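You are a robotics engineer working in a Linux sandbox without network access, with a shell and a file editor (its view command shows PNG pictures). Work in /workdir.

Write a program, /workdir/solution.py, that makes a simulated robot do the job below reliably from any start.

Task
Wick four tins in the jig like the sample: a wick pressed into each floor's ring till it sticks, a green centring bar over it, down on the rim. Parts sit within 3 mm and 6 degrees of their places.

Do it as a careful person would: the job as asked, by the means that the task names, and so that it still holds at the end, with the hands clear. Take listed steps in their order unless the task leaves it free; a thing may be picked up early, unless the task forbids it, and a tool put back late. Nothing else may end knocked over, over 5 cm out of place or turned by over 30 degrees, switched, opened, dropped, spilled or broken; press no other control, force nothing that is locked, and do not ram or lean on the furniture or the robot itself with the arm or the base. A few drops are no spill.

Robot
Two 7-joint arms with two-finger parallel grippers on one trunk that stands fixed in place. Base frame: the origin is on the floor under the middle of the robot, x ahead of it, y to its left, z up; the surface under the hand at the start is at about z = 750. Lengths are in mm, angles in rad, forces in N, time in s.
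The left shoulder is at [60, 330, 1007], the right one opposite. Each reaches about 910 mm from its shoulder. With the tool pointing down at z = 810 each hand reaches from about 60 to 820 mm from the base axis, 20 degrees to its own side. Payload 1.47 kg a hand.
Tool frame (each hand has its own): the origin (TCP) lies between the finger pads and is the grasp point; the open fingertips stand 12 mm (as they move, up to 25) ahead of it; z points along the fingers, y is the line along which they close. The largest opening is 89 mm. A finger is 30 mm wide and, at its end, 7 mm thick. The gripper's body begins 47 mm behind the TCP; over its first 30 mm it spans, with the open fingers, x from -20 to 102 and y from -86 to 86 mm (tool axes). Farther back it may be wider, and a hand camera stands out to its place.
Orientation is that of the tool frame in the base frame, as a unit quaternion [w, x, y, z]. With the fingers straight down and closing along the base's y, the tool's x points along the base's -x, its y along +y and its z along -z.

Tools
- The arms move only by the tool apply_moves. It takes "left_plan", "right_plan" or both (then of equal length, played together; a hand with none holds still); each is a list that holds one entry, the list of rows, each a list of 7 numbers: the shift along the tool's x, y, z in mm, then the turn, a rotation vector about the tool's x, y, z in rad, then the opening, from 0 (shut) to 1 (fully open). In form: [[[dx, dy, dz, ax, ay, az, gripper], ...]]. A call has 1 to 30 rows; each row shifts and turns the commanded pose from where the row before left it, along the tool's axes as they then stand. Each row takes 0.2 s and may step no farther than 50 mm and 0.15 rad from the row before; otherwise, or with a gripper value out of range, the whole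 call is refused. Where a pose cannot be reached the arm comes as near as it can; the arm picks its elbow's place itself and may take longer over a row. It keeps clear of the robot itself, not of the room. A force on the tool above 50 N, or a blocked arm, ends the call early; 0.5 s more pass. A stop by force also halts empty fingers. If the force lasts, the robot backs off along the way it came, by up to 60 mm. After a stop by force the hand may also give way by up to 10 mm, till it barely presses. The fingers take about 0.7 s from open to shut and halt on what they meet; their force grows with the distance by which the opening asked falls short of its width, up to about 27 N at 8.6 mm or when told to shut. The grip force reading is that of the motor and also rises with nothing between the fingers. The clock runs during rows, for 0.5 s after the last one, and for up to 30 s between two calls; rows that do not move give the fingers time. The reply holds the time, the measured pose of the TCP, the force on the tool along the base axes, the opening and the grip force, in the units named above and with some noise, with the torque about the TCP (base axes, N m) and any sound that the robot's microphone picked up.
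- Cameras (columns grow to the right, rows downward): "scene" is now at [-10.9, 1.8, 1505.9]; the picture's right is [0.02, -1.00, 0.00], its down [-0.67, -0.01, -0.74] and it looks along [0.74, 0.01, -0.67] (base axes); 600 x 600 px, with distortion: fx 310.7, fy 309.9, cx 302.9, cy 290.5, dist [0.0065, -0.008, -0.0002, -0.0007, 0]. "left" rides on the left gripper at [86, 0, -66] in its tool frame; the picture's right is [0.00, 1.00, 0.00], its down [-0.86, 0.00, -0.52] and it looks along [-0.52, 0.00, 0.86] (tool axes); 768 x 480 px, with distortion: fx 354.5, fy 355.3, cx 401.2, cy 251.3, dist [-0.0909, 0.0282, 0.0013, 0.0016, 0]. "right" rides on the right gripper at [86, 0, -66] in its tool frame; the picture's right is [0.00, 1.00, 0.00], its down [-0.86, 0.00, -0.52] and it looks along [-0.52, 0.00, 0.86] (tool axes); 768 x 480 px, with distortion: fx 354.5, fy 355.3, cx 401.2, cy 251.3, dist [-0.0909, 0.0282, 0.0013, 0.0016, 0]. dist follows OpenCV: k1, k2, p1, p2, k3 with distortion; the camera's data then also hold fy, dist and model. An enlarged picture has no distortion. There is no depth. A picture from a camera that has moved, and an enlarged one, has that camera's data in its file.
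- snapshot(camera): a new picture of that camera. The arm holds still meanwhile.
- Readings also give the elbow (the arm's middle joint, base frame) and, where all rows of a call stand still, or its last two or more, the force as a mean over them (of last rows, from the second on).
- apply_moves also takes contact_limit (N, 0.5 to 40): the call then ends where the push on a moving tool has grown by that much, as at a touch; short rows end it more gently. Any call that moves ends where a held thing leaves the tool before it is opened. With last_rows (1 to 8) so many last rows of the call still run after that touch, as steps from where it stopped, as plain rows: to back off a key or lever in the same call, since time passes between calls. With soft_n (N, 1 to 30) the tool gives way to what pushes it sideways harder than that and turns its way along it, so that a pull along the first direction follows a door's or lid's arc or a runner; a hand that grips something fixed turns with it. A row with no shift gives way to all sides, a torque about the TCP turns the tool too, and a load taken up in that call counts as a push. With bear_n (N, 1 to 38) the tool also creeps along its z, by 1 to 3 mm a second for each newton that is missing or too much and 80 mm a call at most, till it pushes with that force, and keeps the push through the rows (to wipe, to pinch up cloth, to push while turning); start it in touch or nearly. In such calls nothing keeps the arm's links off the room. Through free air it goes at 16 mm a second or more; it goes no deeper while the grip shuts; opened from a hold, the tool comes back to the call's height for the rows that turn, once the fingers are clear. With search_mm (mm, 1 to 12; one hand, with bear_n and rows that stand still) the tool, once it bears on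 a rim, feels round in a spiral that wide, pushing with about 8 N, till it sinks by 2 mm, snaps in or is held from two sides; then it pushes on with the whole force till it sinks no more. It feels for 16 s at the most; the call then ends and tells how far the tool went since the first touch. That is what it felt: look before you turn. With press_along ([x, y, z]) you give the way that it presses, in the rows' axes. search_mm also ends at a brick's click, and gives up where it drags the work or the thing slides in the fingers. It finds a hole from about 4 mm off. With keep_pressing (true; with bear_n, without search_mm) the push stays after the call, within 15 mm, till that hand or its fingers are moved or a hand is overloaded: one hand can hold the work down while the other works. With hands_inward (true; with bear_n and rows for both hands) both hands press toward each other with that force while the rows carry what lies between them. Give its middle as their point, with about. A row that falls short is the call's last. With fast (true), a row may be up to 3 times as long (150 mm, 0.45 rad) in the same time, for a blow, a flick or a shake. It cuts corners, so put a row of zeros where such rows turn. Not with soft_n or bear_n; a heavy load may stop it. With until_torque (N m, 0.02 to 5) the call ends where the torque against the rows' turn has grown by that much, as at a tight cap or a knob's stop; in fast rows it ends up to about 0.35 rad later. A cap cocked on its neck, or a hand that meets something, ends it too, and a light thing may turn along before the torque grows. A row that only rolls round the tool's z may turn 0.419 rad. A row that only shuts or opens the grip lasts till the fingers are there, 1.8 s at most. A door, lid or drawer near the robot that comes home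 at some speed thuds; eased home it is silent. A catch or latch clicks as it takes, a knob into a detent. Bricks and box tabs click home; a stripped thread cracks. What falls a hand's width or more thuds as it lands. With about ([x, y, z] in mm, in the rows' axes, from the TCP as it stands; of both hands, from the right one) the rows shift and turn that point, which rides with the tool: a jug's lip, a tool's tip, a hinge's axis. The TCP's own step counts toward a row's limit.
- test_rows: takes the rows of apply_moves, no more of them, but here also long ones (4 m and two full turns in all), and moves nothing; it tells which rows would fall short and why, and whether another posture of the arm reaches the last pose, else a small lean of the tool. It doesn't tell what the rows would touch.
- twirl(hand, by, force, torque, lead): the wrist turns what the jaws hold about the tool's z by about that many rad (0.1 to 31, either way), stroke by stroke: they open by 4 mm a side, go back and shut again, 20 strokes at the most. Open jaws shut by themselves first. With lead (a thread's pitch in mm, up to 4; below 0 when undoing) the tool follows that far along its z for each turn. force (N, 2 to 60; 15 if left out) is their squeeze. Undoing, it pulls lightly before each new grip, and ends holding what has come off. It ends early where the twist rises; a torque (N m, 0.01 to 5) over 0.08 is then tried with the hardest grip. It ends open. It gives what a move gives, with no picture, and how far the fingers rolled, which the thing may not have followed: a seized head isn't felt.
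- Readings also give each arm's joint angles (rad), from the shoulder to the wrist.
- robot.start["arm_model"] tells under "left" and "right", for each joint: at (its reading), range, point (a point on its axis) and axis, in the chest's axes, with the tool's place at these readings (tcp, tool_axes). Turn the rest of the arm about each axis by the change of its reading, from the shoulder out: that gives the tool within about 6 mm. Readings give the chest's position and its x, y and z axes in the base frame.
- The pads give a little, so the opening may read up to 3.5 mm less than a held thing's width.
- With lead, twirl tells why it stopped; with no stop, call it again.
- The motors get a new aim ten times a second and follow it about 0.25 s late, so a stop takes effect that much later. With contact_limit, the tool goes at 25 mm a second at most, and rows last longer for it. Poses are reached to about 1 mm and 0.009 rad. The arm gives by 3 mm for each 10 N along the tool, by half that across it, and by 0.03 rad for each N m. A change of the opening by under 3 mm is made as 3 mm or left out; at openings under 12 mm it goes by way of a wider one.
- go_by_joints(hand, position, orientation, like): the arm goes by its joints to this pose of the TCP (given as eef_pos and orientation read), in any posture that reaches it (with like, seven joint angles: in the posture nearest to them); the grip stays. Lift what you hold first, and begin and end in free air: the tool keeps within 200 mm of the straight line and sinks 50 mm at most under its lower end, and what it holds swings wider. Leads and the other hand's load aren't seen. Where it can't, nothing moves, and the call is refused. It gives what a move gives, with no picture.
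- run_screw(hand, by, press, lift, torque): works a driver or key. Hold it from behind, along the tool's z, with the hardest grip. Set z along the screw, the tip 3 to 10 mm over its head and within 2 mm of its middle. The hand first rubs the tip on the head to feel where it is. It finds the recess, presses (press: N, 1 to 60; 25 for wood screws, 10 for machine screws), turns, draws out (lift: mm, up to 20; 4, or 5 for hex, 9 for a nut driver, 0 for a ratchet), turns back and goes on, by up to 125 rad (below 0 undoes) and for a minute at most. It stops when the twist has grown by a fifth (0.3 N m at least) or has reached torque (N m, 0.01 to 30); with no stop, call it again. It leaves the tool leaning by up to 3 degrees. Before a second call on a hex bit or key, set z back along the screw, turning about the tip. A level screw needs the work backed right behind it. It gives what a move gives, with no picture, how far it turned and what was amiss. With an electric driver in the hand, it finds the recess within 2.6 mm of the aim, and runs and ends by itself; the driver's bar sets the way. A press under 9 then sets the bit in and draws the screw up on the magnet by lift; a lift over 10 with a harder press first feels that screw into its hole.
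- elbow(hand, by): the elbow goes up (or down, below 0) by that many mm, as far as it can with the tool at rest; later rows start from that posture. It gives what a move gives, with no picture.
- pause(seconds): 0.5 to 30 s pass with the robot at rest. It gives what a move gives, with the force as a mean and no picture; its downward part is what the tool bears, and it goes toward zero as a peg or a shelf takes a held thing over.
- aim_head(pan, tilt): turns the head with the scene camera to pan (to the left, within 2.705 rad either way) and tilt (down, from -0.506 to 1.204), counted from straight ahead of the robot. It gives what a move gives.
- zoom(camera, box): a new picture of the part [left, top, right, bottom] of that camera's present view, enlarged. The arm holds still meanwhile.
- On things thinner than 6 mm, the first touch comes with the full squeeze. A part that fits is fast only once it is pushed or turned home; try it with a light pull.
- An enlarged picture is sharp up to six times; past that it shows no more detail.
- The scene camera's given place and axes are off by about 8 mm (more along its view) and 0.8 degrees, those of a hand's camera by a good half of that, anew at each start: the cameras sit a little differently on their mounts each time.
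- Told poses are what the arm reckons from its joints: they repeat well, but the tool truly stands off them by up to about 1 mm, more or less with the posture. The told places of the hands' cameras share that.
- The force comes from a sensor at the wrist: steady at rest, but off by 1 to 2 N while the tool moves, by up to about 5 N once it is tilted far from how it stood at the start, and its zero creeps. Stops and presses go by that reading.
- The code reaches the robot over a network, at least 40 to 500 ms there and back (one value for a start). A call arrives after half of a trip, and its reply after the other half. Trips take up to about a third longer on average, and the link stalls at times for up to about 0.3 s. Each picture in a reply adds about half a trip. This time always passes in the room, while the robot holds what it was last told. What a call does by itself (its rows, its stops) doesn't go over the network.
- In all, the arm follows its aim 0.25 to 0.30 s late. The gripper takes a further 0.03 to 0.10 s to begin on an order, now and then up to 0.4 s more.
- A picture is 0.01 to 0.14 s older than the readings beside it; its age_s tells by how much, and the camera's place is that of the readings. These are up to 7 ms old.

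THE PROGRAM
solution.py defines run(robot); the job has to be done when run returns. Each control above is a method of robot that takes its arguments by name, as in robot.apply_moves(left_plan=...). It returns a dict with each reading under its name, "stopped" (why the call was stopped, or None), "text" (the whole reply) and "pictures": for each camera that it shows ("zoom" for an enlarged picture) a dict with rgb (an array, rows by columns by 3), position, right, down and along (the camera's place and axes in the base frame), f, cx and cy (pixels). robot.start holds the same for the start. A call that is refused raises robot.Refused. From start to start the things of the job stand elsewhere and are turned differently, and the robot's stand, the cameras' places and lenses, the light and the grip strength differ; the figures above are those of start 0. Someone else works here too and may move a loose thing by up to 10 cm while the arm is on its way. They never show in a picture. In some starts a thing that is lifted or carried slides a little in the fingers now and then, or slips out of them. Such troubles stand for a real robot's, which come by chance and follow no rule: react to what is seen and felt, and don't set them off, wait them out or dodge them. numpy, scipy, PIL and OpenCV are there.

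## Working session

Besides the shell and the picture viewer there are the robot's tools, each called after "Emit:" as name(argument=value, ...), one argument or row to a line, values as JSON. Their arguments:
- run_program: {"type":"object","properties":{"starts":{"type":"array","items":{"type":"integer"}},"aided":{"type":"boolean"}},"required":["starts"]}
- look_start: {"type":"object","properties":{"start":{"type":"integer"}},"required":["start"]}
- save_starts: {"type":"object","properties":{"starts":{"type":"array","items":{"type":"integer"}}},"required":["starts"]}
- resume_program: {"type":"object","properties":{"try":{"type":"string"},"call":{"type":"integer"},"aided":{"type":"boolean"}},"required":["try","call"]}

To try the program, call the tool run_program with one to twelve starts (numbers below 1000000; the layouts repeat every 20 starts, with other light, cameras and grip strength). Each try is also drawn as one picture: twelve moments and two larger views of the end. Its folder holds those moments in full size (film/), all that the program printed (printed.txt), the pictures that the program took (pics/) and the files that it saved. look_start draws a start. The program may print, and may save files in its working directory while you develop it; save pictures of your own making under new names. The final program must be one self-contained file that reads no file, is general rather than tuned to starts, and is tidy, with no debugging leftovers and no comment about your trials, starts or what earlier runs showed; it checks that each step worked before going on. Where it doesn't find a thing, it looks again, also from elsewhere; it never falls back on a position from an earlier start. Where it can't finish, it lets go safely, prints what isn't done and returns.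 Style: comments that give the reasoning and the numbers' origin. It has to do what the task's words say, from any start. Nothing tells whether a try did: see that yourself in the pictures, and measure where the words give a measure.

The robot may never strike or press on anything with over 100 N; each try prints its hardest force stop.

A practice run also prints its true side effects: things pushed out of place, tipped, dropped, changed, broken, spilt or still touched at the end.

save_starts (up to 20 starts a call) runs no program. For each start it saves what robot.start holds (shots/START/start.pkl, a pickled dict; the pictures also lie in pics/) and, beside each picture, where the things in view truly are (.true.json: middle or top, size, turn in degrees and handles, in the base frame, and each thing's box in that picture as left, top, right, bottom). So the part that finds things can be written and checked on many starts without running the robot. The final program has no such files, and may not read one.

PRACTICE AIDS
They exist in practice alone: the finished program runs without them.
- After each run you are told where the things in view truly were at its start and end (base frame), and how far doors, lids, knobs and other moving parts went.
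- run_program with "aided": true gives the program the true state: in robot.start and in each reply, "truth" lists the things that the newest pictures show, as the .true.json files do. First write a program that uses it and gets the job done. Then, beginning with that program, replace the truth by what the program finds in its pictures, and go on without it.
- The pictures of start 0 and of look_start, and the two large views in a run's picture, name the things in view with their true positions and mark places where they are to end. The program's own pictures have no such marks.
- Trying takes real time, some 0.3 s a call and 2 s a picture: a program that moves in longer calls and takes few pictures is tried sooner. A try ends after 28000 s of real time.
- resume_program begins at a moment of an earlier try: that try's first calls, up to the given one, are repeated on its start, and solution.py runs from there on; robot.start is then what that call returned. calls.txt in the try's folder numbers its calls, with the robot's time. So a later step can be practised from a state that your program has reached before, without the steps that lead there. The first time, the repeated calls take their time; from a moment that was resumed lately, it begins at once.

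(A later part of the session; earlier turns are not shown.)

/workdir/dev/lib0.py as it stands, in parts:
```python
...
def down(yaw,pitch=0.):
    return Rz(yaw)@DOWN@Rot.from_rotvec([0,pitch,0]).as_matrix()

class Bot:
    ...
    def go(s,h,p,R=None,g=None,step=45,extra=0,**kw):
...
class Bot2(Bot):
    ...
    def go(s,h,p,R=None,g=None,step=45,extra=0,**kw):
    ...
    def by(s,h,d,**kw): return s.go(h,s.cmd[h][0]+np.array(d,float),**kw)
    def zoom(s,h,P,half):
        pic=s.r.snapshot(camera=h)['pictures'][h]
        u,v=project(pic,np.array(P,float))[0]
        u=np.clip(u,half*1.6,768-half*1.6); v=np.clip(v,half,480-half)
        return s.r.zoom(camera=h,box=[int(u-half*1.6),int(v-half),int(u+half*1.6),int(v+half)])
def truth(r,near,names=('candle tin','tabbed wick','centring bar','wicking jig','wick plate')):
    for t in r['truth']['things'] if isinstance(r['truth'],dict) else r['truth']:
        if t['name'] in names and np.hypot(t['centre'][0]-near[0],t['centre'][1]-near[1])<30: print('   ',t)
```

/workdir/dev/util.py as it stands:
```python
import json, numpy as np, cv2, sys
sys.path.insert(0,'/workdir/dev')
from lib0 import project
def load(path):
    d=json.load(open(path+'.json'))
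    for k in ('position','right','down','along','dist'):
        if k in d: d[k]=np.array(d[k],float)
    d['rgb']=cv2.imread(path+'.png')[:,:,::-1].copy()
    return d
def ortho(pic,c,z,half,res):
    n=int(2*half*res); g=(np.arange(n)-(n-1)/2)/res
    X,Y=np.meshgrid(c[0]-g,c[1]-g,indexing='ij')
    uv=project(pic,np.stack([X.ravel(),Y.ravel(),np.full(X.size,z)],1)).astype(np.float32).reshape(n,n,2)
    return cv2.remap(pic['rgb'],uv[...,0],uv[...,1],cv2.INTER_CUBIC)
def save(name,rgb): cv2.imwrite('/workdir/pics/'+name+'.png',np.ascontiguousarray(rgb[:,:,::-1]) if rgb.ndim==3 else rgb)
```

Emit:
resume_program(
  try="005_start19",
  call=59,
  aided=true,
)

```text
start 19: the program ran to its end; ended at 94 s after 35 calls; force stops 0; side effects: none; picture: runs/006_start19/film.png
truly, at the start (base frame, mm): wicking jig middle [515.0, 140.0, 761.0], turned -90.0 degrees; candle tin middle [331.0, 216.0, 771.0], turned -157.0 degrees; tabbed wick middle [523.0, -27.0, 796.0], turned -89.0 degrees; centring bar middle [369.0, 104.0, 758.0], turned 113.0 degrees; candle tin middle [489.0, 405.0, 771.0], turned -144.0 degrees; tabbed wick middle [524.0, -65.0, 796.0], turned -89.0 degrees; centring bar middle [365.0, -165.0, 758.0], turned 75.0 degrees; candle tin middle [482.0, 306.0, 771.0], turned -73.0 degrees; tabbed wick middle [524.0, -103.0, 796.0], turned -89.0 degrees; centring bar middle [427.0, -119.0, 758.0], turned 73.0 degrees; candle tin middle [393.0, 401.0, 771.0], turned 89.0 degrees; tabbed wick middle [525.0, -141.0, 796.0], turned -89.0 degrees; centring bar middle [404.0, -32.0, 758.0], turned 156.0 degrees; wick plate middle [521.0, -84.0, 754.0], turned -89.0 degrees; sample board middle [735.0, 157.0, 793.0], turned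 -94.0 degrees; metal sheet middle [729.0, -138.0, 751.0], turned -93.0 degrees
truly, at the end (base frame, mm): wicking jig middle [515.0, 140.0, 761.0], turned -90.0 degrees; candle tin middle [467.0, 187.0, 783.0], turned -158.0 degrees; tabbed wick middle [467.0, 187.0, 803.0], turned -90.0 degrees; centring bar middle [369.0, 104.0, 758.0], turned 113.0 degrees; candle tin middle [489.0, 405.0, 771.0], turned -144.0 degrees; tabbed wick middle [524.0, -65.0, 796.0], turned -89.0 degrees; centring bar middle [365.0, -165.0, 758.0], turned 75.0 degrees; candle tin middle [482.0, 306.0, 771.0], turned -73.0 degrees; tabbed wick middle [524.0, -103.0, 796.0], turned -89.0 degrees; centring bar middle [427.0, -119.0, 758.0], turned 73.0 degrees; candle tin middle [393.0, 401.0, 771.0], turned 89.0 degrees; tabbed wick middle [525.0, -141.0, 796.0], turned -89.0 degrees; centring bar middle [404.0, -32.0, 758.0], turned 156.0 degrees; sample board middle [735.0, 157.0, 793.0], turned -94.0 degrees; wick plate middle [521.0, -84.0, 754.0], turned -89.0 degrees; spray button middle [825.0, 206.0, 854.0], slid to -0.0 (shut 0.0, open 4.0)
truly, parts that move: spray button slides from 0 (shut) to 4 (open) mm: -0 at the start, -0 to -0 on the way, -0 at the end
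2 841.2] -> [469.2 186.4 837.1] F [0.3, 0.6, 10.6] open 2.3 24.4 stop None t 84.2 []
    {'name': 'candle tin', 'centre': [467.0, 187.0, 783.0], 'size': [58.0, 58.0, 42.0], 'yaw': -158.0, 'tilt': 0, 'foot_top_z': [762.0, 804.0]}
    {'name': 'tabbed wick', 'centre': [470.0, 186.0, 802.0], 'size': [15.0, 15.0, 76.0], 'yaw': -88.0, 'tilt': 3, 'foot_top_z': [764.0, 840.0]}
go left [469.4 186.2 831.2] -> [468.5 187.4 837.4] F [0.4, -0.2, 1.9] open 2.3 24.6 stop stopped in row 2 (left hand): the force on the tool changed by as much as was asked; the commanded pose now lies on the row's line, as far along as the tool got t 85.3 ["stopped in row 2 (left hand): the force on the tool changed by as much as was asked; the commanded pose now lies on the row's line, as far along as the tool got"]
go left [469.4 186.2 837.4] -> [471.4 186.4 835.7] F [-5.1, 3.4, 29.5] open 2.3 24.1 stop None t 88.5 []
    {'name': 'candle tin', 'centre': [467.0, 187.0, 783.0], 'size': [58.0, 58.0, 42.0], 'yaw': -158.0, 'tilt': 0, 'foot_top_z': [762.0, 804.0]}
    {'name': 'tabbed wick', 'centre': [471.0, 186.0, 802.0], 'size': [15.0, 15.0, 76.0], 'yaw': -87.0, 'tilt': 6, 'foot_top_z': [763.0, 841.0]}
go left [471.4 186.4 839.7] -> [471.4 186.4 835. ] F [-0.7, 1.0, 21.3] open 2.3 24.4 stop None t 90.0 []
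    {'name': 'candle tin', 'centre': [467.0, 187.0, 783.0], 'size': [58.0, 58.0, 42.0], 'yaw': -158.0, 'tilt': 0, 'foot_top_z': [762.0, 804.0]}
    {'name': 'tabbed wick', 'centre': [471.0, 186.0, 801.0], 'size': [15.0, 15.0, 76.0], 'yaw': -87.0, 'tilt': 6, 'foot_top_z': [763.0, 840.0]}
go left [471.4 186.4 829.7] -> [471.5 186.7 836.3] F [-0.7, 0.7, 5.2] open 2.3 24.4 stop stopped in row 4 (left hand): the force on the tool changed by as much as was asked; the commanded pose now lies on the row's line, as far along as the tool got t 91.4 ["stopped in row 4 (left hand): the force on the tool changed by as much as was asked; the commanded pose now lies on the row's line, as far along as the tool got"]
go left [471.4 186.4 836.3] -> [471.3 186.7 836.3] F [-0.3, 0.0, 0.2] open 26.7 0.1 stop None t 92.8 []
go left [471.4 186.4 896.3] -> [470.8 186.3 894.6] F [-0.3, 0.4, -0.3] open 26.7 0.1 stop None t 93.8 []
    {'name': 'candle tin', 'centre': [467.0, 187.0, 783.0], 'size': [58.0, 58.0, 42.0], 'yaw': -158.0, 'tilt': 0, 'foot_top_z': [762.0, 804.0]}
    {'name': 'tabbed wick', 'centre': [467.0, 187.0, 803.0], 'size': [15.0, 15.0, 76.0], 'yaw': -90.0, 'tilt': 0, 'foot_top_z': [765.0, 841.0]}
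```

```bash
cd /workdir/runs/006*; cut -c1-250 printed.txt; ls pics/*zoom.png; cat > /workdir/dev/sheet.py <<'EOF'
import cv2,glob,numpy as np,sys
f=sys.argv[2:]; n=int(sys.argv[1]); w=min(768,1728//n); h=w*480//768
ims=[]
for x in f:
    im=cv2.resize(cv2.imread(x),(w,h),interpolation=cv2.INTER_AREA); cv2.putText(im,x.split('/')[-1][:-4],(3,14),0,.5,(0,255,255),1); ims.append(im)
ims+=[ims[0]*0]*(-len(ims)%n)
cv2.imwrite('/workdir/pics/a.png',np.vstack([np.hstack(ims[i:i+n]) for i in range(0,len(ims),n)]))
EOF
python3 /workdir/dev/sheet.py 2 pics/*zoom.png
```

```text
go left [467.3 187.2 898. ] -> [466.2 187.4 899.1] F [0.0, 0.1, 0.1] open 26.7 0.0 stop None t 57.7 []
    {'name': 'candle tin', 'centre': [467.0, 187.0, 783.0], 'size': [58.0, 58.0, 42.0], 'yaw': -158.0, 'tilt': 0, 'foot_top_z': [762.0, 804.0]}
    {'name': 'tabbed wick', 'centre': [467.0, 187.0, 803.0], 'size': [15.0, 15.0, 76.0], 'yaw': -88.0, 'tilt': 0, 'foot_top_z': [765.0, 841.0]}
go left [467.3 187.2 838. ] -> [467.5 187.3 838.8] F [-0.3, -0.1, 0.3] open 26.7 0.1 stop None t 58.9 []
go left [467.3 187.2 838. ] -> [466.6 187.7 838.2] F [0.0, 0.0, 0.1] open 2.3 24.4 stop None t 60.1 []
go left [467.3 187.2 840. ] -> [466.6 187.4 840. ] F [0.0, -0.2, 0.2] open 2.3 24.4 stop None t 61.5 []
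go left [467.3 187.2 842. ] -> [466.5 187.3 842. ] F [-0.2, 0.1, 0.1] open 2.3 24.4 stop None t 62.9 []
go left [467.3 187.2 844. ] -> [466.5 187.4 843.9] F [-0.4, 0.2, 0.4] open 2.3 24.5 stop None t 64.2 []
    {'name': 'candle tin', 'centre': [467.0, 187.0, 783.0], 'size': [58.0, 58.0, 42.0], 'yaw': -158.0, 'tilt': 0, 'foot_top_z': [762.0, 804.0]}
    {'name': 'tabbed wick', 'centre': [467.0, 187.0, 809.0], 'size': [15.0, 15.0, 76.0], 'yaw': -88.0, 'tilt': 0, 'foot_top_z': [771.0, 847.0]}
go left [467.3 187.2 834. ] -> [467.1 187.4 838. ] F [0.2, 0.4, 0.4] open 2.3 24.6 stop stopped in row 11 (left hand): the force on the tool changed by as much as was asked; the commanded pose now lies on the row's line, as far along as the tool got 
go left [467.3 187.2 838. ] -> [467.8 186.9 838. ] F [-2.1, 1.1, 6.8] open 2.3 24.1 stop None t 70.5 []
    {'name': 'candle tin', 'centre': [467.0, 187.0, 783.0], 'size': [58.0, 58.0, 42.0], 'yaw': -158.0, 'tilt': 0, 'foot_top_z': [762.0, 804.0]}
    {'name': 'tabbed wick', 'centre': [468.0, 187.0, 803.0], 'size': [15.0, 15.0, 76.0], 'yaw': -88.0, 'tilt': 0, 'foot_top_z': [765.0, 841.0]}
go left [467.8 186.9 842. ] -> [467.4 187.1 838.8] F [0.4, 0.1, 0.1] open 2.3 24.4 stop None t 72.0 []
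    {'name': 'candle tin', 'centre': [467.0, 187.0, 783.0], 'size': [58.0, 58.0, 42.0], 'yaw': -158.0, 'tilt': 0, 'foot_top_z': [762.0, 804.0]}
    {'name': 'tabbed wick', 'centre': [468.0, 187.0, 804.0], 'size': [15.0, 15.0, 76.0], 'yaw': -88.0, 'tilt': 0, 'foot_top_z': [766.0, 842.0]}
go left [467.8 186.9 832. ] -> [467.2 187.1 838.1] F [-0.1, -0.1, 0.2] open 2.3 24.6 stop stopped in row 4 (left hand): the force on the tool changed by as much as was asked; the commanded pose now lies on the row's line, as far along as the tool got
go left [467.8 186.9 838.1] -> [468.4 186.8 837.9] F [-3.3, 0.6, 11.7] open 2.3 23.8 stop None t 76.8 []
    {'name': 'candle tin', 'centre': [467.0, 187.0, 783.0], 'size': [58.0, 58.0, 42.0], 'yaw': -158.0, 'tilt': 0, 'foot_top_z': [762.0, 804.0]}
    {'name': 'tabbed wick', 'centre': [469.0, 186.0, 803.0], 'size': [15.0, 15.0, 76.0], 'yaw': -88.0, 'tilt': 1, 'foot_top_z': [765.0, 841.0]}
go left [468.4 186.8 841.9] -> [467.9 187.2 837.4] F [-0.2, -0.5, 4.0] open 2.3 24.4 stop None t 78.3 []
    {'name': 'candle tin', 'centre': [467.0, 187.0, 783.0], 'size': [58.0, 58.0, 42.0], 'yaw': -158.0, 'tilt': 0, 'foot_top_z': [762.0, 804.0]}
    {'name': 'tabbed wick', 'centre': [468.0, 187.0, 803.0], 'size': [15.0, 15.0, 76.0], 'yaw': -88.0, 'tilt': 1, 'foot_top_z': [764.0, 841.0]}
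go left [468.4 186.8 831.9] -> [467.9 187.1 837.6] F [0.0, -0.2, 0.8] open 2.3 24.3 stop stopped in row 3 (left hand): the force on the tool changed by as much as was asked; the commanded pose now lies on the row's line, as far along as the tool got 
go left [468.4 186.8 837.6] -> [469.4 186.2 837.2] F [-3.7, 1.8, 19.9] open 2.3 24.6 stop None t 82.7 []
    {'name': 'candle tin', 'centre': [467.0, 187.0, 783.0], 'size': [58.0, 58.0, 42.0], 'yaw': -158.0, 'tilt': 0, 'foot_top_z': [762.0, 804.0]}
    {'name': 'tabbed wick', 'centre': [470.0, 186.0, 802.0], 'size': [15.0, 15.0, 76.0], 'yaw': -88.0, 'tilt': 3, 'foot_top_z': [764.0, 841.0]}
go left [469.4 186.2 841.2] -> [469.2 186.4 837.1] F [0.3, 0.6, 10.6] open 2.3 24.4 stop None t 84.2 []
    {'name': 'candle tin', 'centre': [467.0, 187.0, 783.0], 'size': [58.0, 58.0, 42.0], 'yaw': -158.0, 'tilt': 0, 'foot_top_z': [762.0, 804.0]}
    {'name': 'tabbed wick', 'centre': [470.0, 186.0, 802.0], 'size': [15.0, 15.0, 76.0], 'yaw': -88.0, 'tilt': 3, 'foot_top_z': [764.0, 840.0]}
go left [469.4 186.2 831.2] -> [468.5 187.4 837.4] F [0.4, -0.2, 1.9] open 2.3 24.6 stop stopped in row 2 (left hand): the force on the tool changed by as much as was asked; the commanded pose now lies on the row's line, as far along as the tool got 
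go left [469.4 186.2 837.4] -> [471.4 186.4 835.7] F [-5.1, 3.4, 29.5] open 2.3 24.1 stop None t 88.5 []
    {'name': 'candle tin', 'centre': [467.0, 187.0, 783.0], 'size': [58.0, 58.0, 42.0], 'yaw': -158.0, 'tilt': 0, 'foot_top_z': [762.0, 804.0]}
    {'name': 'tabbed wick', 'centre': [471.0, 186.0, 802.0], 'size': [15.0, 15.0, 76.0], 'yaw': -87.0, 'tilt': 6, 'foot_top_z': [763.0, 841.0]}
go left [471.4 186.4 839.7] -> [471.4 186.4 835. ] F [-0.7, 1.0, 21.3] open 2.3 24.4 stop None t 90.0 []
    {'name': 'candle tin', 'centre': [467.0, 187.0, 783.0], 'size': [58.0, 58.0, 42.0], 'yaw': -158.0, 'tilt': 0, 'foot_top_z': [762.0, 804.0]}
    {'name': 'tabbed wick', 'centre': [471.0, 186.0, 801.0], 'size': [15.0, 15.0, 76.0], 'yaw': -87.0, 'tilt': 6, 'foot_top_z': [763.0, 840.0]}
go left [471.4 186.4 829.7] -> [471.5 186.7 836.3] F [-0.7, 0.7, 5.2] open 2.3 24.4 stop stopped in row 4 (left hand): the force on the tool changed by as much as was asked; the commanded pose now lies on the row's line, as far along as the tool got 
go left [471.4 186.4 836.3] -> [471.3 186.7 836.3] F [-0.3, 0.0, 0.2] open 26.7 0.1 stop None t 92.8 []
go left [471.4 186.4 896.3] -> [470.8 186.3 894.6] F [-0.3, 0.4, -0.3] open 26.7 0.1 stop None t 93.8 []
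    {'name': 'candle tin', 'centre': [467.0, 187.0, 783.0], 'size': [58.0, 58.0, 42.0], 'yaw': -158.0, 'tilt': 0, 'foot_top_z': [762.0, 804.0]}
    {'name': 'tabbed wick', 'centre': [467.0, 187.0, 803.0], 'size': [15.0, 15.0, 76.0], 'yaw': -90.0, 'tilt': 0, 'foot_top_z': [765.0, 841.0]}
pics/070_zoom.png
pics/073_zoom.png
pics/081_zoom.png
pics/111_zoom.png
```

View /workdir/pics/a.png

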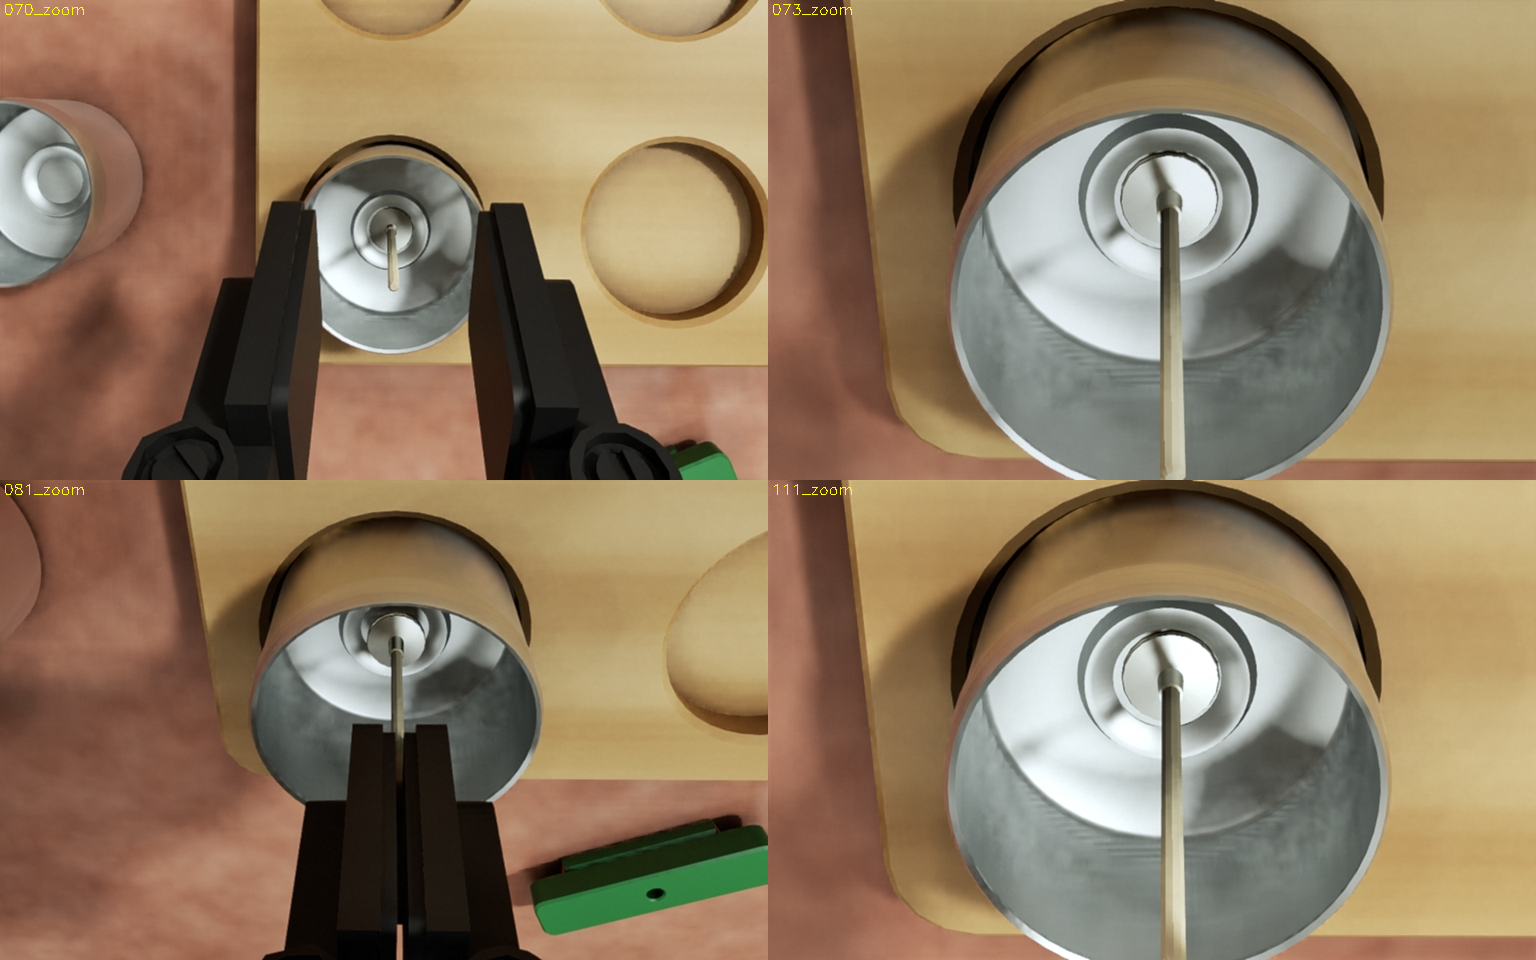

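```bash
cd /workdir; tail -38 runs/006_start19/calls.txt | tr '\n' ';'; cat dev/lib0.py > solution.py; cat >> solution.py <<'EOF'

def run(robot):
    b=Bot2(robot); L='left'; b.grip[L]=.3
    P=np.array([467.3,187.2])
    b.go(L,[*P,838])
    b.by(L,[0,0,0],g=0)
    for i in range(4): b.by(L,[0,0,2],extra=3)
    truth(b.zoom(L,[*P,800],120),P)
EOF
```

```text
57 55.9 s apply_moves;58 56.0 s snapshot;59 56.1 s zoom;60 57.7 s apply_moves;61 57.8 s snapshot;62 57.9 s zoom;63 58.9 s apply_moves;64 60.1 s apply_moves;65 61.5 s apply_moves;66 62.9 s apply_moves;67 64.2 s apply_moves;68 64.3 s snapshot;69 64.4 s zoom;70 67.3 s apply_moves;71 70.5 s apply_moves;72 70.6 s snapshot;73 72.0 s apply_moves;74 72.1 s snapshot;75 73.6 s apply_moves;76 76.8 s apply_moves;77 76.8 s snapshot;78 78.3 s apply_moves;79 78.3 s snapshot;80 79.5 s apply_moves;81 82.7 s apply_moves;82 82.7 s snapshot;83 84.2 s apply_moves;84 84.2 s snapshot;85 85.3 s apply_moves;86 88.5 s apply_moves;87 88.6 s snapshot;88 90.0 s apply_moves;89 90.1 s snapshot;90 91.4 s apply_moves;91 92.8 s apply_moves;92 93.8 s apply_moves;93 93.9 s snapshot;94 94.0 s zoom;
```

Emit:
resume_program(
  try="006_start19",
  call=94,
  aided=true,
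)

```text
start 19: the program ran to its end; ended at 102 s after 8 calls; force stops 0; side effects: tin wick1 is still touched; picture: runs/007_start19/film.png
truly, at the start (base frame, mm): wicking jig middle [515.0, 140.0, 761.0], turned -90.0 degrees; candle tin middle [331.0, 216.0, 771.0], turned -157.0 degrees; tabbed wick middle [523.0, -27.0, 796.0], turned -89.0 degrees; centring bar middle [369.0, 104.0, 758.0], turned 113.0 degrees; candle tin middle [489.0, 405.0, 771.0], turned -144.0 degrees; tabbed wick middle [524.0, -65.0, 796.0], turned -89.0 degrees; centring bar middle [365.0, -165.0, 758.0], turned 75.0 degrees; candle tin middle [482.0, 306.0, 771.0], turned -73.0 degrees; tabbed wick middle [524.0, -103.0, 796.0], turned -89.0 degrees; centring bar middle [427.0, -119.0, 758.0], turned 73.0 degrees; candle tin middle [393.0, 401.0, 771.0], turned 89.0 degrees; tabbed wick middle [525.0, -141.0, 796.0], turned -89.0 degrees; centring bar middle [404.0, -32.0, 758.0], turned 156.0 degrees; wick plate middle [521.0, -84.0, 754.0], turned -89.0 degrees; sample board middle [735.0, 157.0, 793.0], turned -94.0 degrees; metal sheet middle [729.0, -138.0, 751.0], turned -93.0 degrees
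truly, at the end (base frame, mm): wicking jig middle [515.0, 140.0, 761.0], turned -90.0 degrees; candle tin middle [467.0, 187.0, 783.0], turned -158.0 degrees; tabbed wick middle [467.0, 187.0, 811.0], turned -91.0 degrees; centring bar middle [369.0, 104.0, 758.0], turned 113.0 degrees; candle tin middle [489.0, 405.0, 771.0], turned -144.0 degrees; tabbed wick middle [524.0, -65.0, 796.0], turned -89.0 degrees; centring bar middle [365.0, -165.0, 758.0], turned 75.0 degrees; candle tin middle [482.0, 306.0, 771.0], turned -73.0 degrees; tabbed wick middle [524.0, -103.0, 796.0], turned -89.0 degrees; centring bar middle [427.0, -119.0, 758.0], turned 73.0 degrees; candle tin middle [393.0, 401.0, 771.0], turned 89.0 degrees; tabbed wick middle [525.0, -141.0, 796.0], turned -89.0 degrees; centring bar middle [404.0, -32.0, 758.0], turned 156.0 degrees; sample board middle [735.0, 157.0, 793.0], turned -94.0 degrees; wick plate middle [521.0, -84.0, 754.0], turned -89.0 degrees; spray button middle [825.0, 206.0, 854.0], slid to -0.0 (shut 0.0, open 4.0)
truly, parts that move: spray button slides from 0 (shut) to 4 (open) mm: -0 at the start, -0 to -0 on the way, -0 at the end
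go left [467.3 187.2 838. ] -> [466.8 187.8 837.6] F [-0.4, -0.2, 0.5] open 26.7 0.0 stop None t 95.2 []
go left [467.3 187.2 838. ] -> [466.9 187.9 837.6] F [-0.2, -0.4, 0.2] open 2.3 23.8 stop None t 96.3 []
go left [467.3 187.2 840. ] -> [466.7 187.9 839.9] F [-0.1, 0.3, 0.2] open 2.3 24.0 stop None t 97.7 []
go left [467.3 187.2 842. ] -> [466.7 187.9 841.8] F [-0.2, 0.2, 0.3] open 2.3 24.2 stop None t 99.1 []
go left [467.3 187.2 844. ] -> [466.6 188.1 843.8] F [-0.1, 0.2, 0.4] open 2.3 24.1 stop None t 100.5 []
go left [467.3 187.2 846. ] -> [466.7 187.7 845.3] F [-0.1, 0.1, 0.6] open 2.3 24.9 stop None t 101.9 []
    {'name': 'candle tin', 'centre': [467.0, 187.0, 783.0], 'size': [58.0, 58.0, 42.0], 'yaw': -158.0, 'tilt': 0, 'foot_top_z': [762.0, 804.0]}
    {'name': 'tabbed wick', 'centre': [467.0, 187.0, 811.0], 'size': [15.0, 15.0, 76.0], 'yaw': -91.0, 'tilt': 0, 'foot_top_z': [773.0, 849.0]}
```

```bash
cd /workdir/runs/007*; cut -c1-250 printed.txt
```

```text
go left [467.3 187.2 838. ] -> [466.8 187.8 837.6] F [-0.4, -0.2, 0.5] open 26.7 0.0 stop None t 95.2 []
go left [467.3 187.2 838. ] -> [466.9 187.9 837.6] F [-0.2, -0.4, 0.2] open 2.3 23.8 stop None t 96.3 []
go left [467.3 187.2 840. ] -> [466.7 187.9 839.9] F [-0.1, 0.3, 0.2] open 2.3 24.0 stop None t 97.7 []
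go left [467.3 187.2 842. ] -> [466.7 187.9 841.8] F [-0.2, 0.2, 0.3] open 2.3 24.2 stop None t 99.1 []
go left [467.3 187.2 844. ] -> [466.6 188.1 843.8] F [-0.1, 0.2, 0.4] open 2.3 24.1 stop None t 100.5 []
go left [467.3 187.2 846. ] -> [466.7 187.7 845.3] F [-0.1, 0.1, 0.6] open 2.3 24.9 stop None t 101.9 []
    {'name': 'candle tin', 'centre': [467.0, 187.0, 783.0], 'size': [58.0, 58.0, 42.0], 'yaw': -158.0, 'tilt': 0, 'foot_top_z': [762.0, 804.0]}
    {'name': 'tabbed wick', 'centre': [467.0, 187.0, 811.0], 'size': [15.0, 15.0, 76.0], 'yaw': -91.0, 'tilt': 0, 'foot_top_z': [773.0, 849.0]}
```

```bash
cd /workdir; cat dev/lib0.py > solution.py; cat >> solution.py <<'EOF'

def run(robot):
    b=Bot2(robot); L='left'; b.grip[L]=1
    P=np.array([467.3,187.2])
    b.go(L,[*P,920],g=1)
    S=np.array([732,107.])
    for C in (P,S):
        for R,d,z in ((down(np.pi-.3,.54),(-20,0),900),(down(np.pi/2+.1,-.35),(0,-60),880),(down(np.pi/2+.1,-.75),(0,-60),885)):
            b.go(L,[C[0]+d[0],C[1]+d[1],930],R)
            b.go(L,[C[0]+d[0],C[1]+d[1],z],R)
            b.zoom(L,[*C,800],110)
            b.go(L,[C[0]+d[0],C[1]+d[1],930],R)
    T=np.array([482,306.])
    for d in (0,-40,-80):
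        b.go(L,[T[0]+d,T[1],870],down(np.pi,.54))
        b.zoom(L,[*T,752],45)
EOF
```

```text
(no output)
```

Emit:
resume_program(
  try="006_start19",
  call=94,
  aided=true,
)

```text
start 19: the program ran to its end; ended at 126 s after 40 calls; force stops 1, the hardest at 62 N; side effects: none; picture: runs/008_start19/film.png
truly, at the start (base frame, mm): wicking jig middle [515.0, 140.0, 761.0], turned -90.0 degrees; candle tin middle [331.0, 216.0, 771.0], turned -157.0 degrees; tabbed wick middle [523.0, -27.0, 796.0], turned -89.0 degrees; centring bar middle [369.0, 104.0, 758.0], turned 113.0 degrees; candle tin middle [489.0, 405.0, 771.0], turned -144.0 degrees; tabbed wick middle [524.0, -65.0, 796.0], turned -89.0 degrees; centring bar middle [365.0, -165.0, 758.0], turned 75.0 degrees; candle tin middle [482.0, 306.0, 771.0], turned -73.0 degrees; tabbed wick middle [524.0, -103.0, 796.0], turned -89.0 degrees; centring bar middle [427.0, -119.0, 758.0], turned 73.0 degrees; candle tin middle [393.0, 401.0, 771.0], turned 89.0 degrees; tabbed wick middle [525.0, -141.0, 796.0], turned -89.0 degrees; centring bar middle [404.0, -32.0, 758.0], turned 156.0 degrees; wick plate middle [521.0, -84.0, 754.0], turned -89.0 degrees; sample board middle [735.0, 157.0, 793.0], turned -94.0 degrees; metal sheet middle [729.0, -138.0, 751.0], turned -93.0 degrees
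truly, at the end (base frame, mm): wicking jig middle [492.0, 124.0, 761.0], turned -84.0 degrees; candle tin middle [439.0, 167.0, 783.0], turned -148.0 degrees; tabbed wick middle [425.0, 178.0, 797.0], turned -58.0 degrees; centring bar middle [369.0, 104.0, 758.0], turned 113.0 degrees; candle tin middle [489.0, 405.0, 771.0], turned -144.0 degrees; tabbed wick middle [524.0, -65.0, 796.0], turned -89.0 degrees; centring bar middle [365.0, -165.0, 758.0], turned 75.0 degrees; candle tin middle [482.0, 306.0, 771.0], turned -73.0 degrees; tabbed wick middle [524.0, -103.0, 796.0], turned -89.0 degrees; centring bar middle [427.0, -119.0, 758.0], turned 73.0 degrees; candle tin middle [393.0, 401.0, 771.0], turned 89.0 degrees; tabbed wick middle [525.0, -141.0, 796.0], turned -89.0 degrees; centring bar middle [404.0, -32.0, 758.0], turned 156.0 degrees; record card middle [698.0, 464.0, 751.0], turned -88.0 degrees; sample board middle [735.0, 157.0, 793.0], turned -94.0 degrees; paper straw middle [795.0, 366.0, 754.0], turned -92.0 degrees
truly, parts that move: spray button slides from 0 (shut) to 4 (open) mm: -0 at the start, -0 to -0 on the way, -0 at the end
0.0 stop None t 103.4 []
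go left [467.3 127.2 930. ] -> [467.4 127.3 930.6] F [-0.3, -0.1, 0.0] open 88.8 0.1 stop None t 104.8 []
go left [467.3 127.2 885. ] -> [467.3 127.7 885.3] F [0.0, 0.3, 0.5] open 88.8 0.1 stop None t 105.6 []
go left [467.3 127.2 930. ] -> [467.  128.2 930.1] F [0.3, 0.3, -0.2] open 88.8 0.2 stop None t 106.6 []
go left [712. 107. 930.] -> [711.3 106.9 928.9] F [-0.1, -0.1, 0.1] open 88.8 0.0 stop None t 109.8 []
go left [712. 107. 900.] -> [711.7 107.1 901.3] F [0.3, 0.1, 0.3] open 88.8 0.2 stop None t 110.6 []
go left [712. 107. 930.] -> [712.  107.9 929.9] F [0.1, -0.2, 0.6] open 88.8 0.0 stop None t 111.7 []
go left [732.  47. 930.] -> [723.6  69.  929.4] F [0.1, 0.1, -0.3] open 88.8 0.0 stop None t 113.9 ['left hand out of reach, approached as far as the arm can: row 8 (row 8: the arm is stretched; short by 5.0 mm and 0.122 rad)']
go left [732.  47. 880.] -> [729.4  62.3 896.3] F [0.1, -0.1, -0.2] open 88.8 0.1 stop None t 115.0 ['left hand out of reach, approached as far as the arm can: row 2 (row 2: the arm is stretched; short by 17.0 mm and 0.0 rad)']
go left [732.  47. 930.] -> [717.6  73.6 943.2] F [0.0, 0.6, -0.1] open 88.8 0.0 stop None t 116.2 []
go left [732.  47. 930.] -> [715.9  72.8 944.1] F [-0.3, 0.4, 0.1] open 88.8 0.0 stop None t 117.2 ['left hand out of reach, approached as far as the arm can: row 1 (row 1: the arm is stretched; short by 1.0 mm and 0.105 rad)']
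go left [732.  47. 885.] -> [716.3  71.5 940.2] F [-0.2, 0.3, 0.1] open 88.8 0.2 stop None t 117.9 ['left hand out of reach, approached as far as the arm can: row 1 (row 1: the arm is stretched; short by 41.0 mm and 0.0 rad)']
go left [732.  47. 930.] -> [699.2  94.9 974.7] F [0.0, 0.3, -0.1] open 88.8 0.1 stop None t 119.2 []
go left [482. 306. 870.] -> [499.6 147.4 798.2] F [-1.1, 0.9, 5.7] open 88.1 0.0 stop stopped in row 13 (left hand): the force on the tool passed its limit at 62 N (the readings are from after the stop); the commanded pose is now the measured one t 122.3 ['stops so far: 1, the hardest at 62 N', 'stopped in row 13 (left hand): the force on the tool passed its limit at 62 N (the readings are from after the stop); the commanded pose is now the measured one']
go left [442. 306. 870.] -> [443.1 306.4 864.5] F [0.0, 0.1, 0.2] open 88.8 0.0 stop None t 125.1 ['stops so far: 1, the hardest at 62 N']
go left [402. 306. 870.] -> [402.6 306.6 865. ] F [-0.3, 0.2, 0.1] open 88.8 0.0 stop None t 126.1 ['stops so far: 1, the hardest at 62 N']
```

```bash
cd /workdir/runs/008*; python3 /workdir/dev/sheet.py 3 $(ls pics/*zoom.png | tail -9)
```

```text
(no output)
```

View /workdir/pics/a.png

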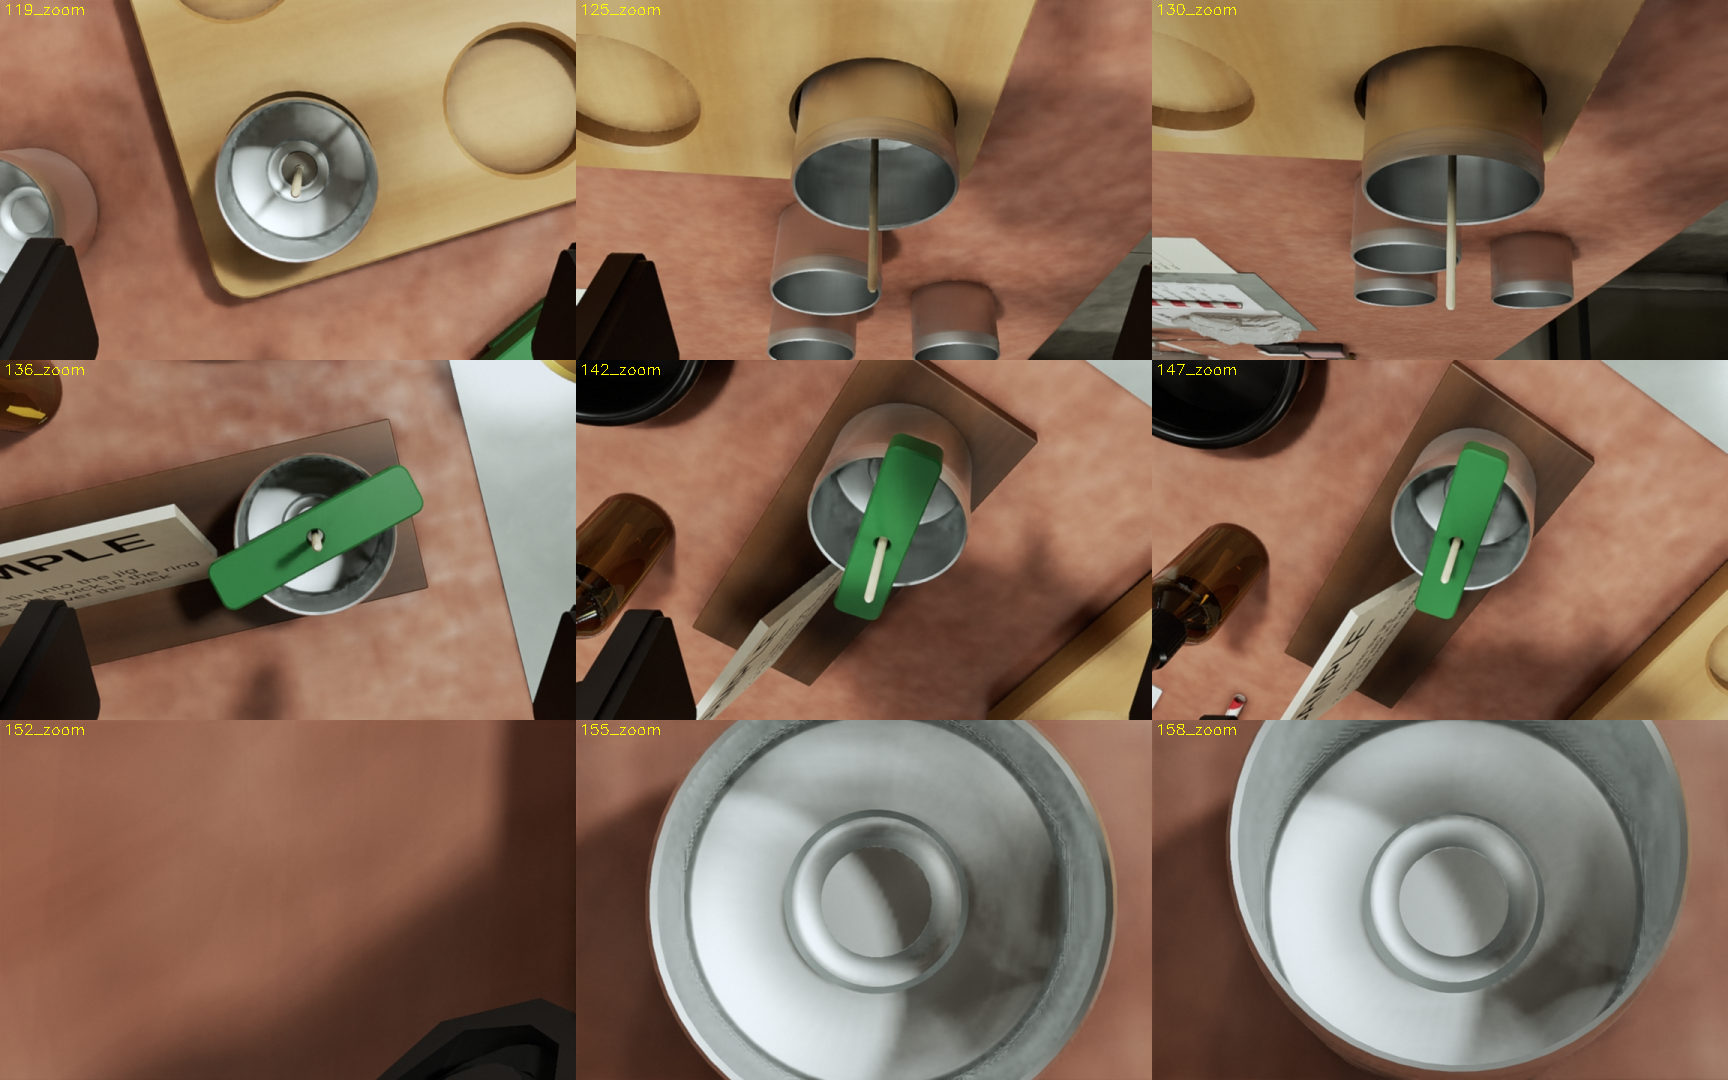

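```bash
cd /workdir; cat >> dev/util.py <<'EOF'
def ray(pic,u,v):
    if pic.get('dist') is not None:
        K=np.array([[pic['f'],0,pic['cx']],[0,pic['fy'],pic['cy']],[0,0,1]])
        x,y=cv2.undistortPoints(np.array([[[u,v]]],float),K,pic['dist'])[0,0]
    else: x,y=(u-pic['cx'])/pic['f'],(v-pic['cy'])/pic['f']
    d=pic['along']+x*pic['right']+y*pic['down']; return pic['position'],d/np.linalg.norm(d)
def tri(rays):
    A=sum(np.eye(3)-np.outer(d,d) for o,d in rays); b=sum((np.eye(3)-np.outer(d,d))@o for o,d in rays)
    P=np.linalg.solve(A,b); return P.round(1),[round(float(np.linalg.norm(np.cross(P-o,d))),2) for o,d in rays]
def onz(pic,u,v,z):
    o,d=ray(pic,u,v); return o+d*(z-o[2])/d[2]
EOF
python3 -c "
import sys; sys.path.insert(0,'dev')
from util import *
D='runs/008_start19/pics/'
p={k:load(D+f'{k}_zoom') for k in (119,125,130,136,142,147,155,158)}
s=4/3
def r(k,u,v,c,rw): return ray(p[k],(u-576*c)*s,(v-360*rw)*s)
print('my tip',tri([r(119,295,192,0,0),r(125,873,290,1,0),r(130,1450,307,2,0)]))
print('sample tip',tri([r(136,319,546,0,1),r(142,871,598,1,1),r(147,1445,578,2,1)]))
print('sample hole',tri([r(136,315,538,0,1),r(142,882,543,1,1),r(147,1456,543,2,1)]))
print('board corner',tri([r(136,428,587,0,1),r(142,1037,438,1,1),r(147,1594,461,2,1)]))
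print('ring centre',tri([r(155,876,901,1,2),r(158,1453,902,2,2)]))
for k in (155,158): print(p[k]['position'],p[k]['f'])
a=ortho(p[155],(482,306),753,32,12);b=ortho(p[158],(482,306),753,32,12); save('a',np.hstack([a,b]))
"
```

```text
my tip (array([465.6, 185. , 840.9]), [1.27, 0.93, 0.74])
sample tip (array([729.9,  97.6, 837. ]), [1.0, 0.82, 0.25])
sample hole (array([729.9,  98.4, 810.1]), [0.78, 0.36, 0.43])
board corner (array([690. ,  58.9, 757. ]), [0.59, 0.2, 0.48])
ring centre (array([482. , 304.3, 753. ]), [0.16, 0.16])
[482.4 308.8 964.8] 1880.1
[441.9 308.7 965.1] 1860.4
```

View /workdir/pics/a.png

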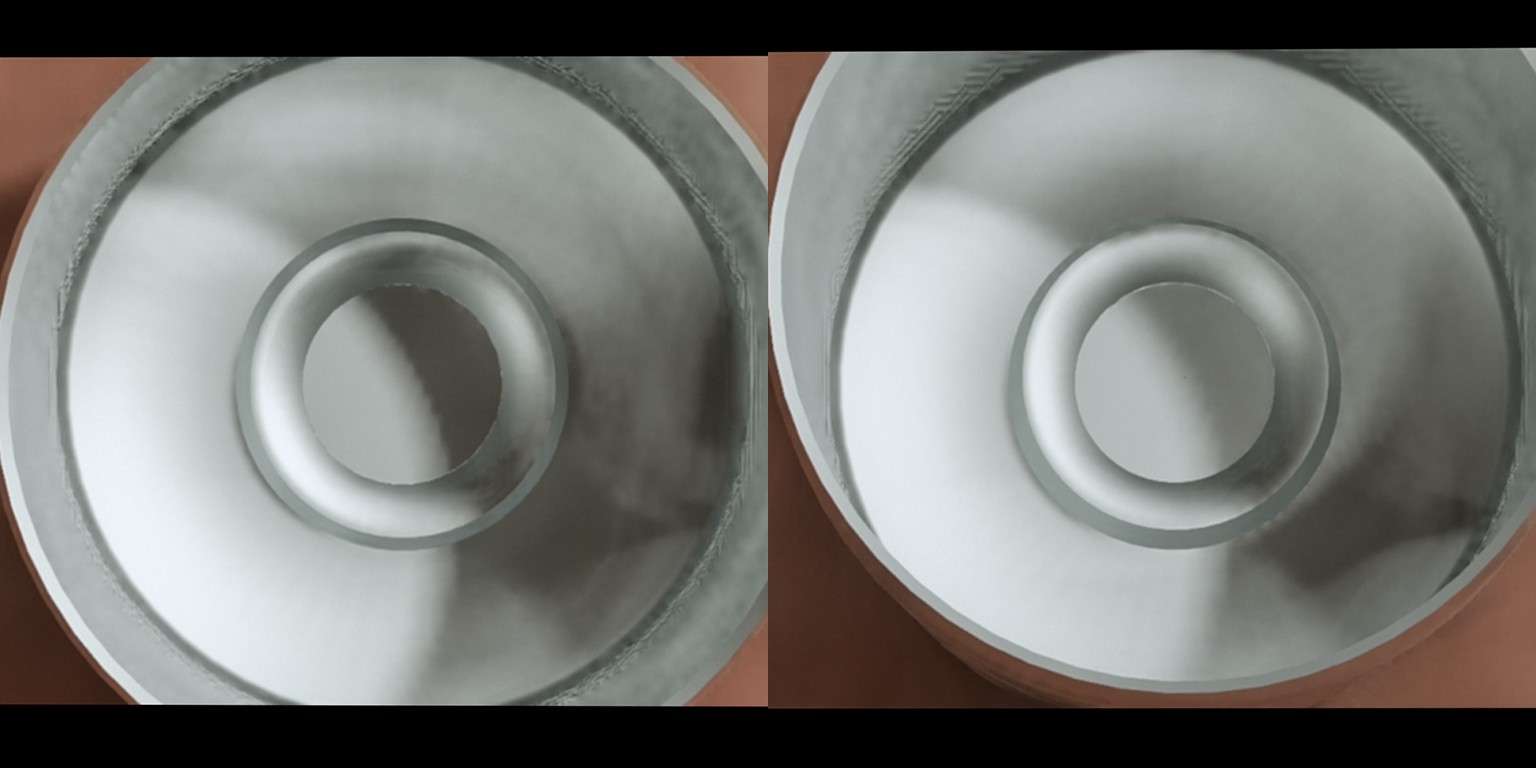

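```bash
cd /workdir; head -22 runs/005_start19/calls.txt | tr '\n' ';'; cat dev/lib0.py > solution.py; cat >> solution.py <<'EOF'

def run(robot):
    b=Bot2(robot); L='left'; b.grip[L]=.85
    P=np.array([467.5,187.3]); W=np.array([523.3,-27.])
    b.cmd[L]=(np.array([467.5,187.5,880]),down(np.pi))
    b.go(L,[*W,900],g=.15)
    b.go(L,[*W,805],extra=1)
    b.by(L,[0,0,0],g=0)
    b.go(L,[*W,880])
    b.go(L,[*P,880])
    b.go(L,[*P,816])
    truth(b.zoom(L,[*P,790],120),P)
    u=np.array([.944,-.33,0])
    for depth in (2,4,6,8,11):
        print('=== depth',depth)
        b.go(L,[*P,812],step=2)
        b.go(L,np.array([*P,812-depth])-u*depth*.3,step=.5,extra=10)
        print(b.last['text'])
        truth(robot.snapshot(camera=L),P)
        b.go(L,[*P,811.5],step=1,extra=2)
        b.go(L,[*P,818],step=.25,contact_limit=.8)
        truth(robot.snapshot(camera=L),P)
EOF
```

```text
1 2.4 s apply_moves;2 5.2 s apply_moves;3 8.1 s apply_moves;4 8.2 s snapshot;5 8.3 s zoom;6 9.8 s apply_moves;7 11.5 s apply_moves;8 12.2 s apply_moves;9 12.3 s snapshot;10 12.4 s zoom;11 14.0 s apply_moves;12 14.8 s apply_moves;13 17.6 s apply_moves;14 18.6 s apply_moves;15 19.6 s apply_moves;16 21.1 s apply_moves;17 21.2 s snapshot;18 21.3 s zoom;19 23.1 s apply_moves;20 23.2 s snapshot;21 23.3 s zoom;22 24.5 s apply_moves;
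```

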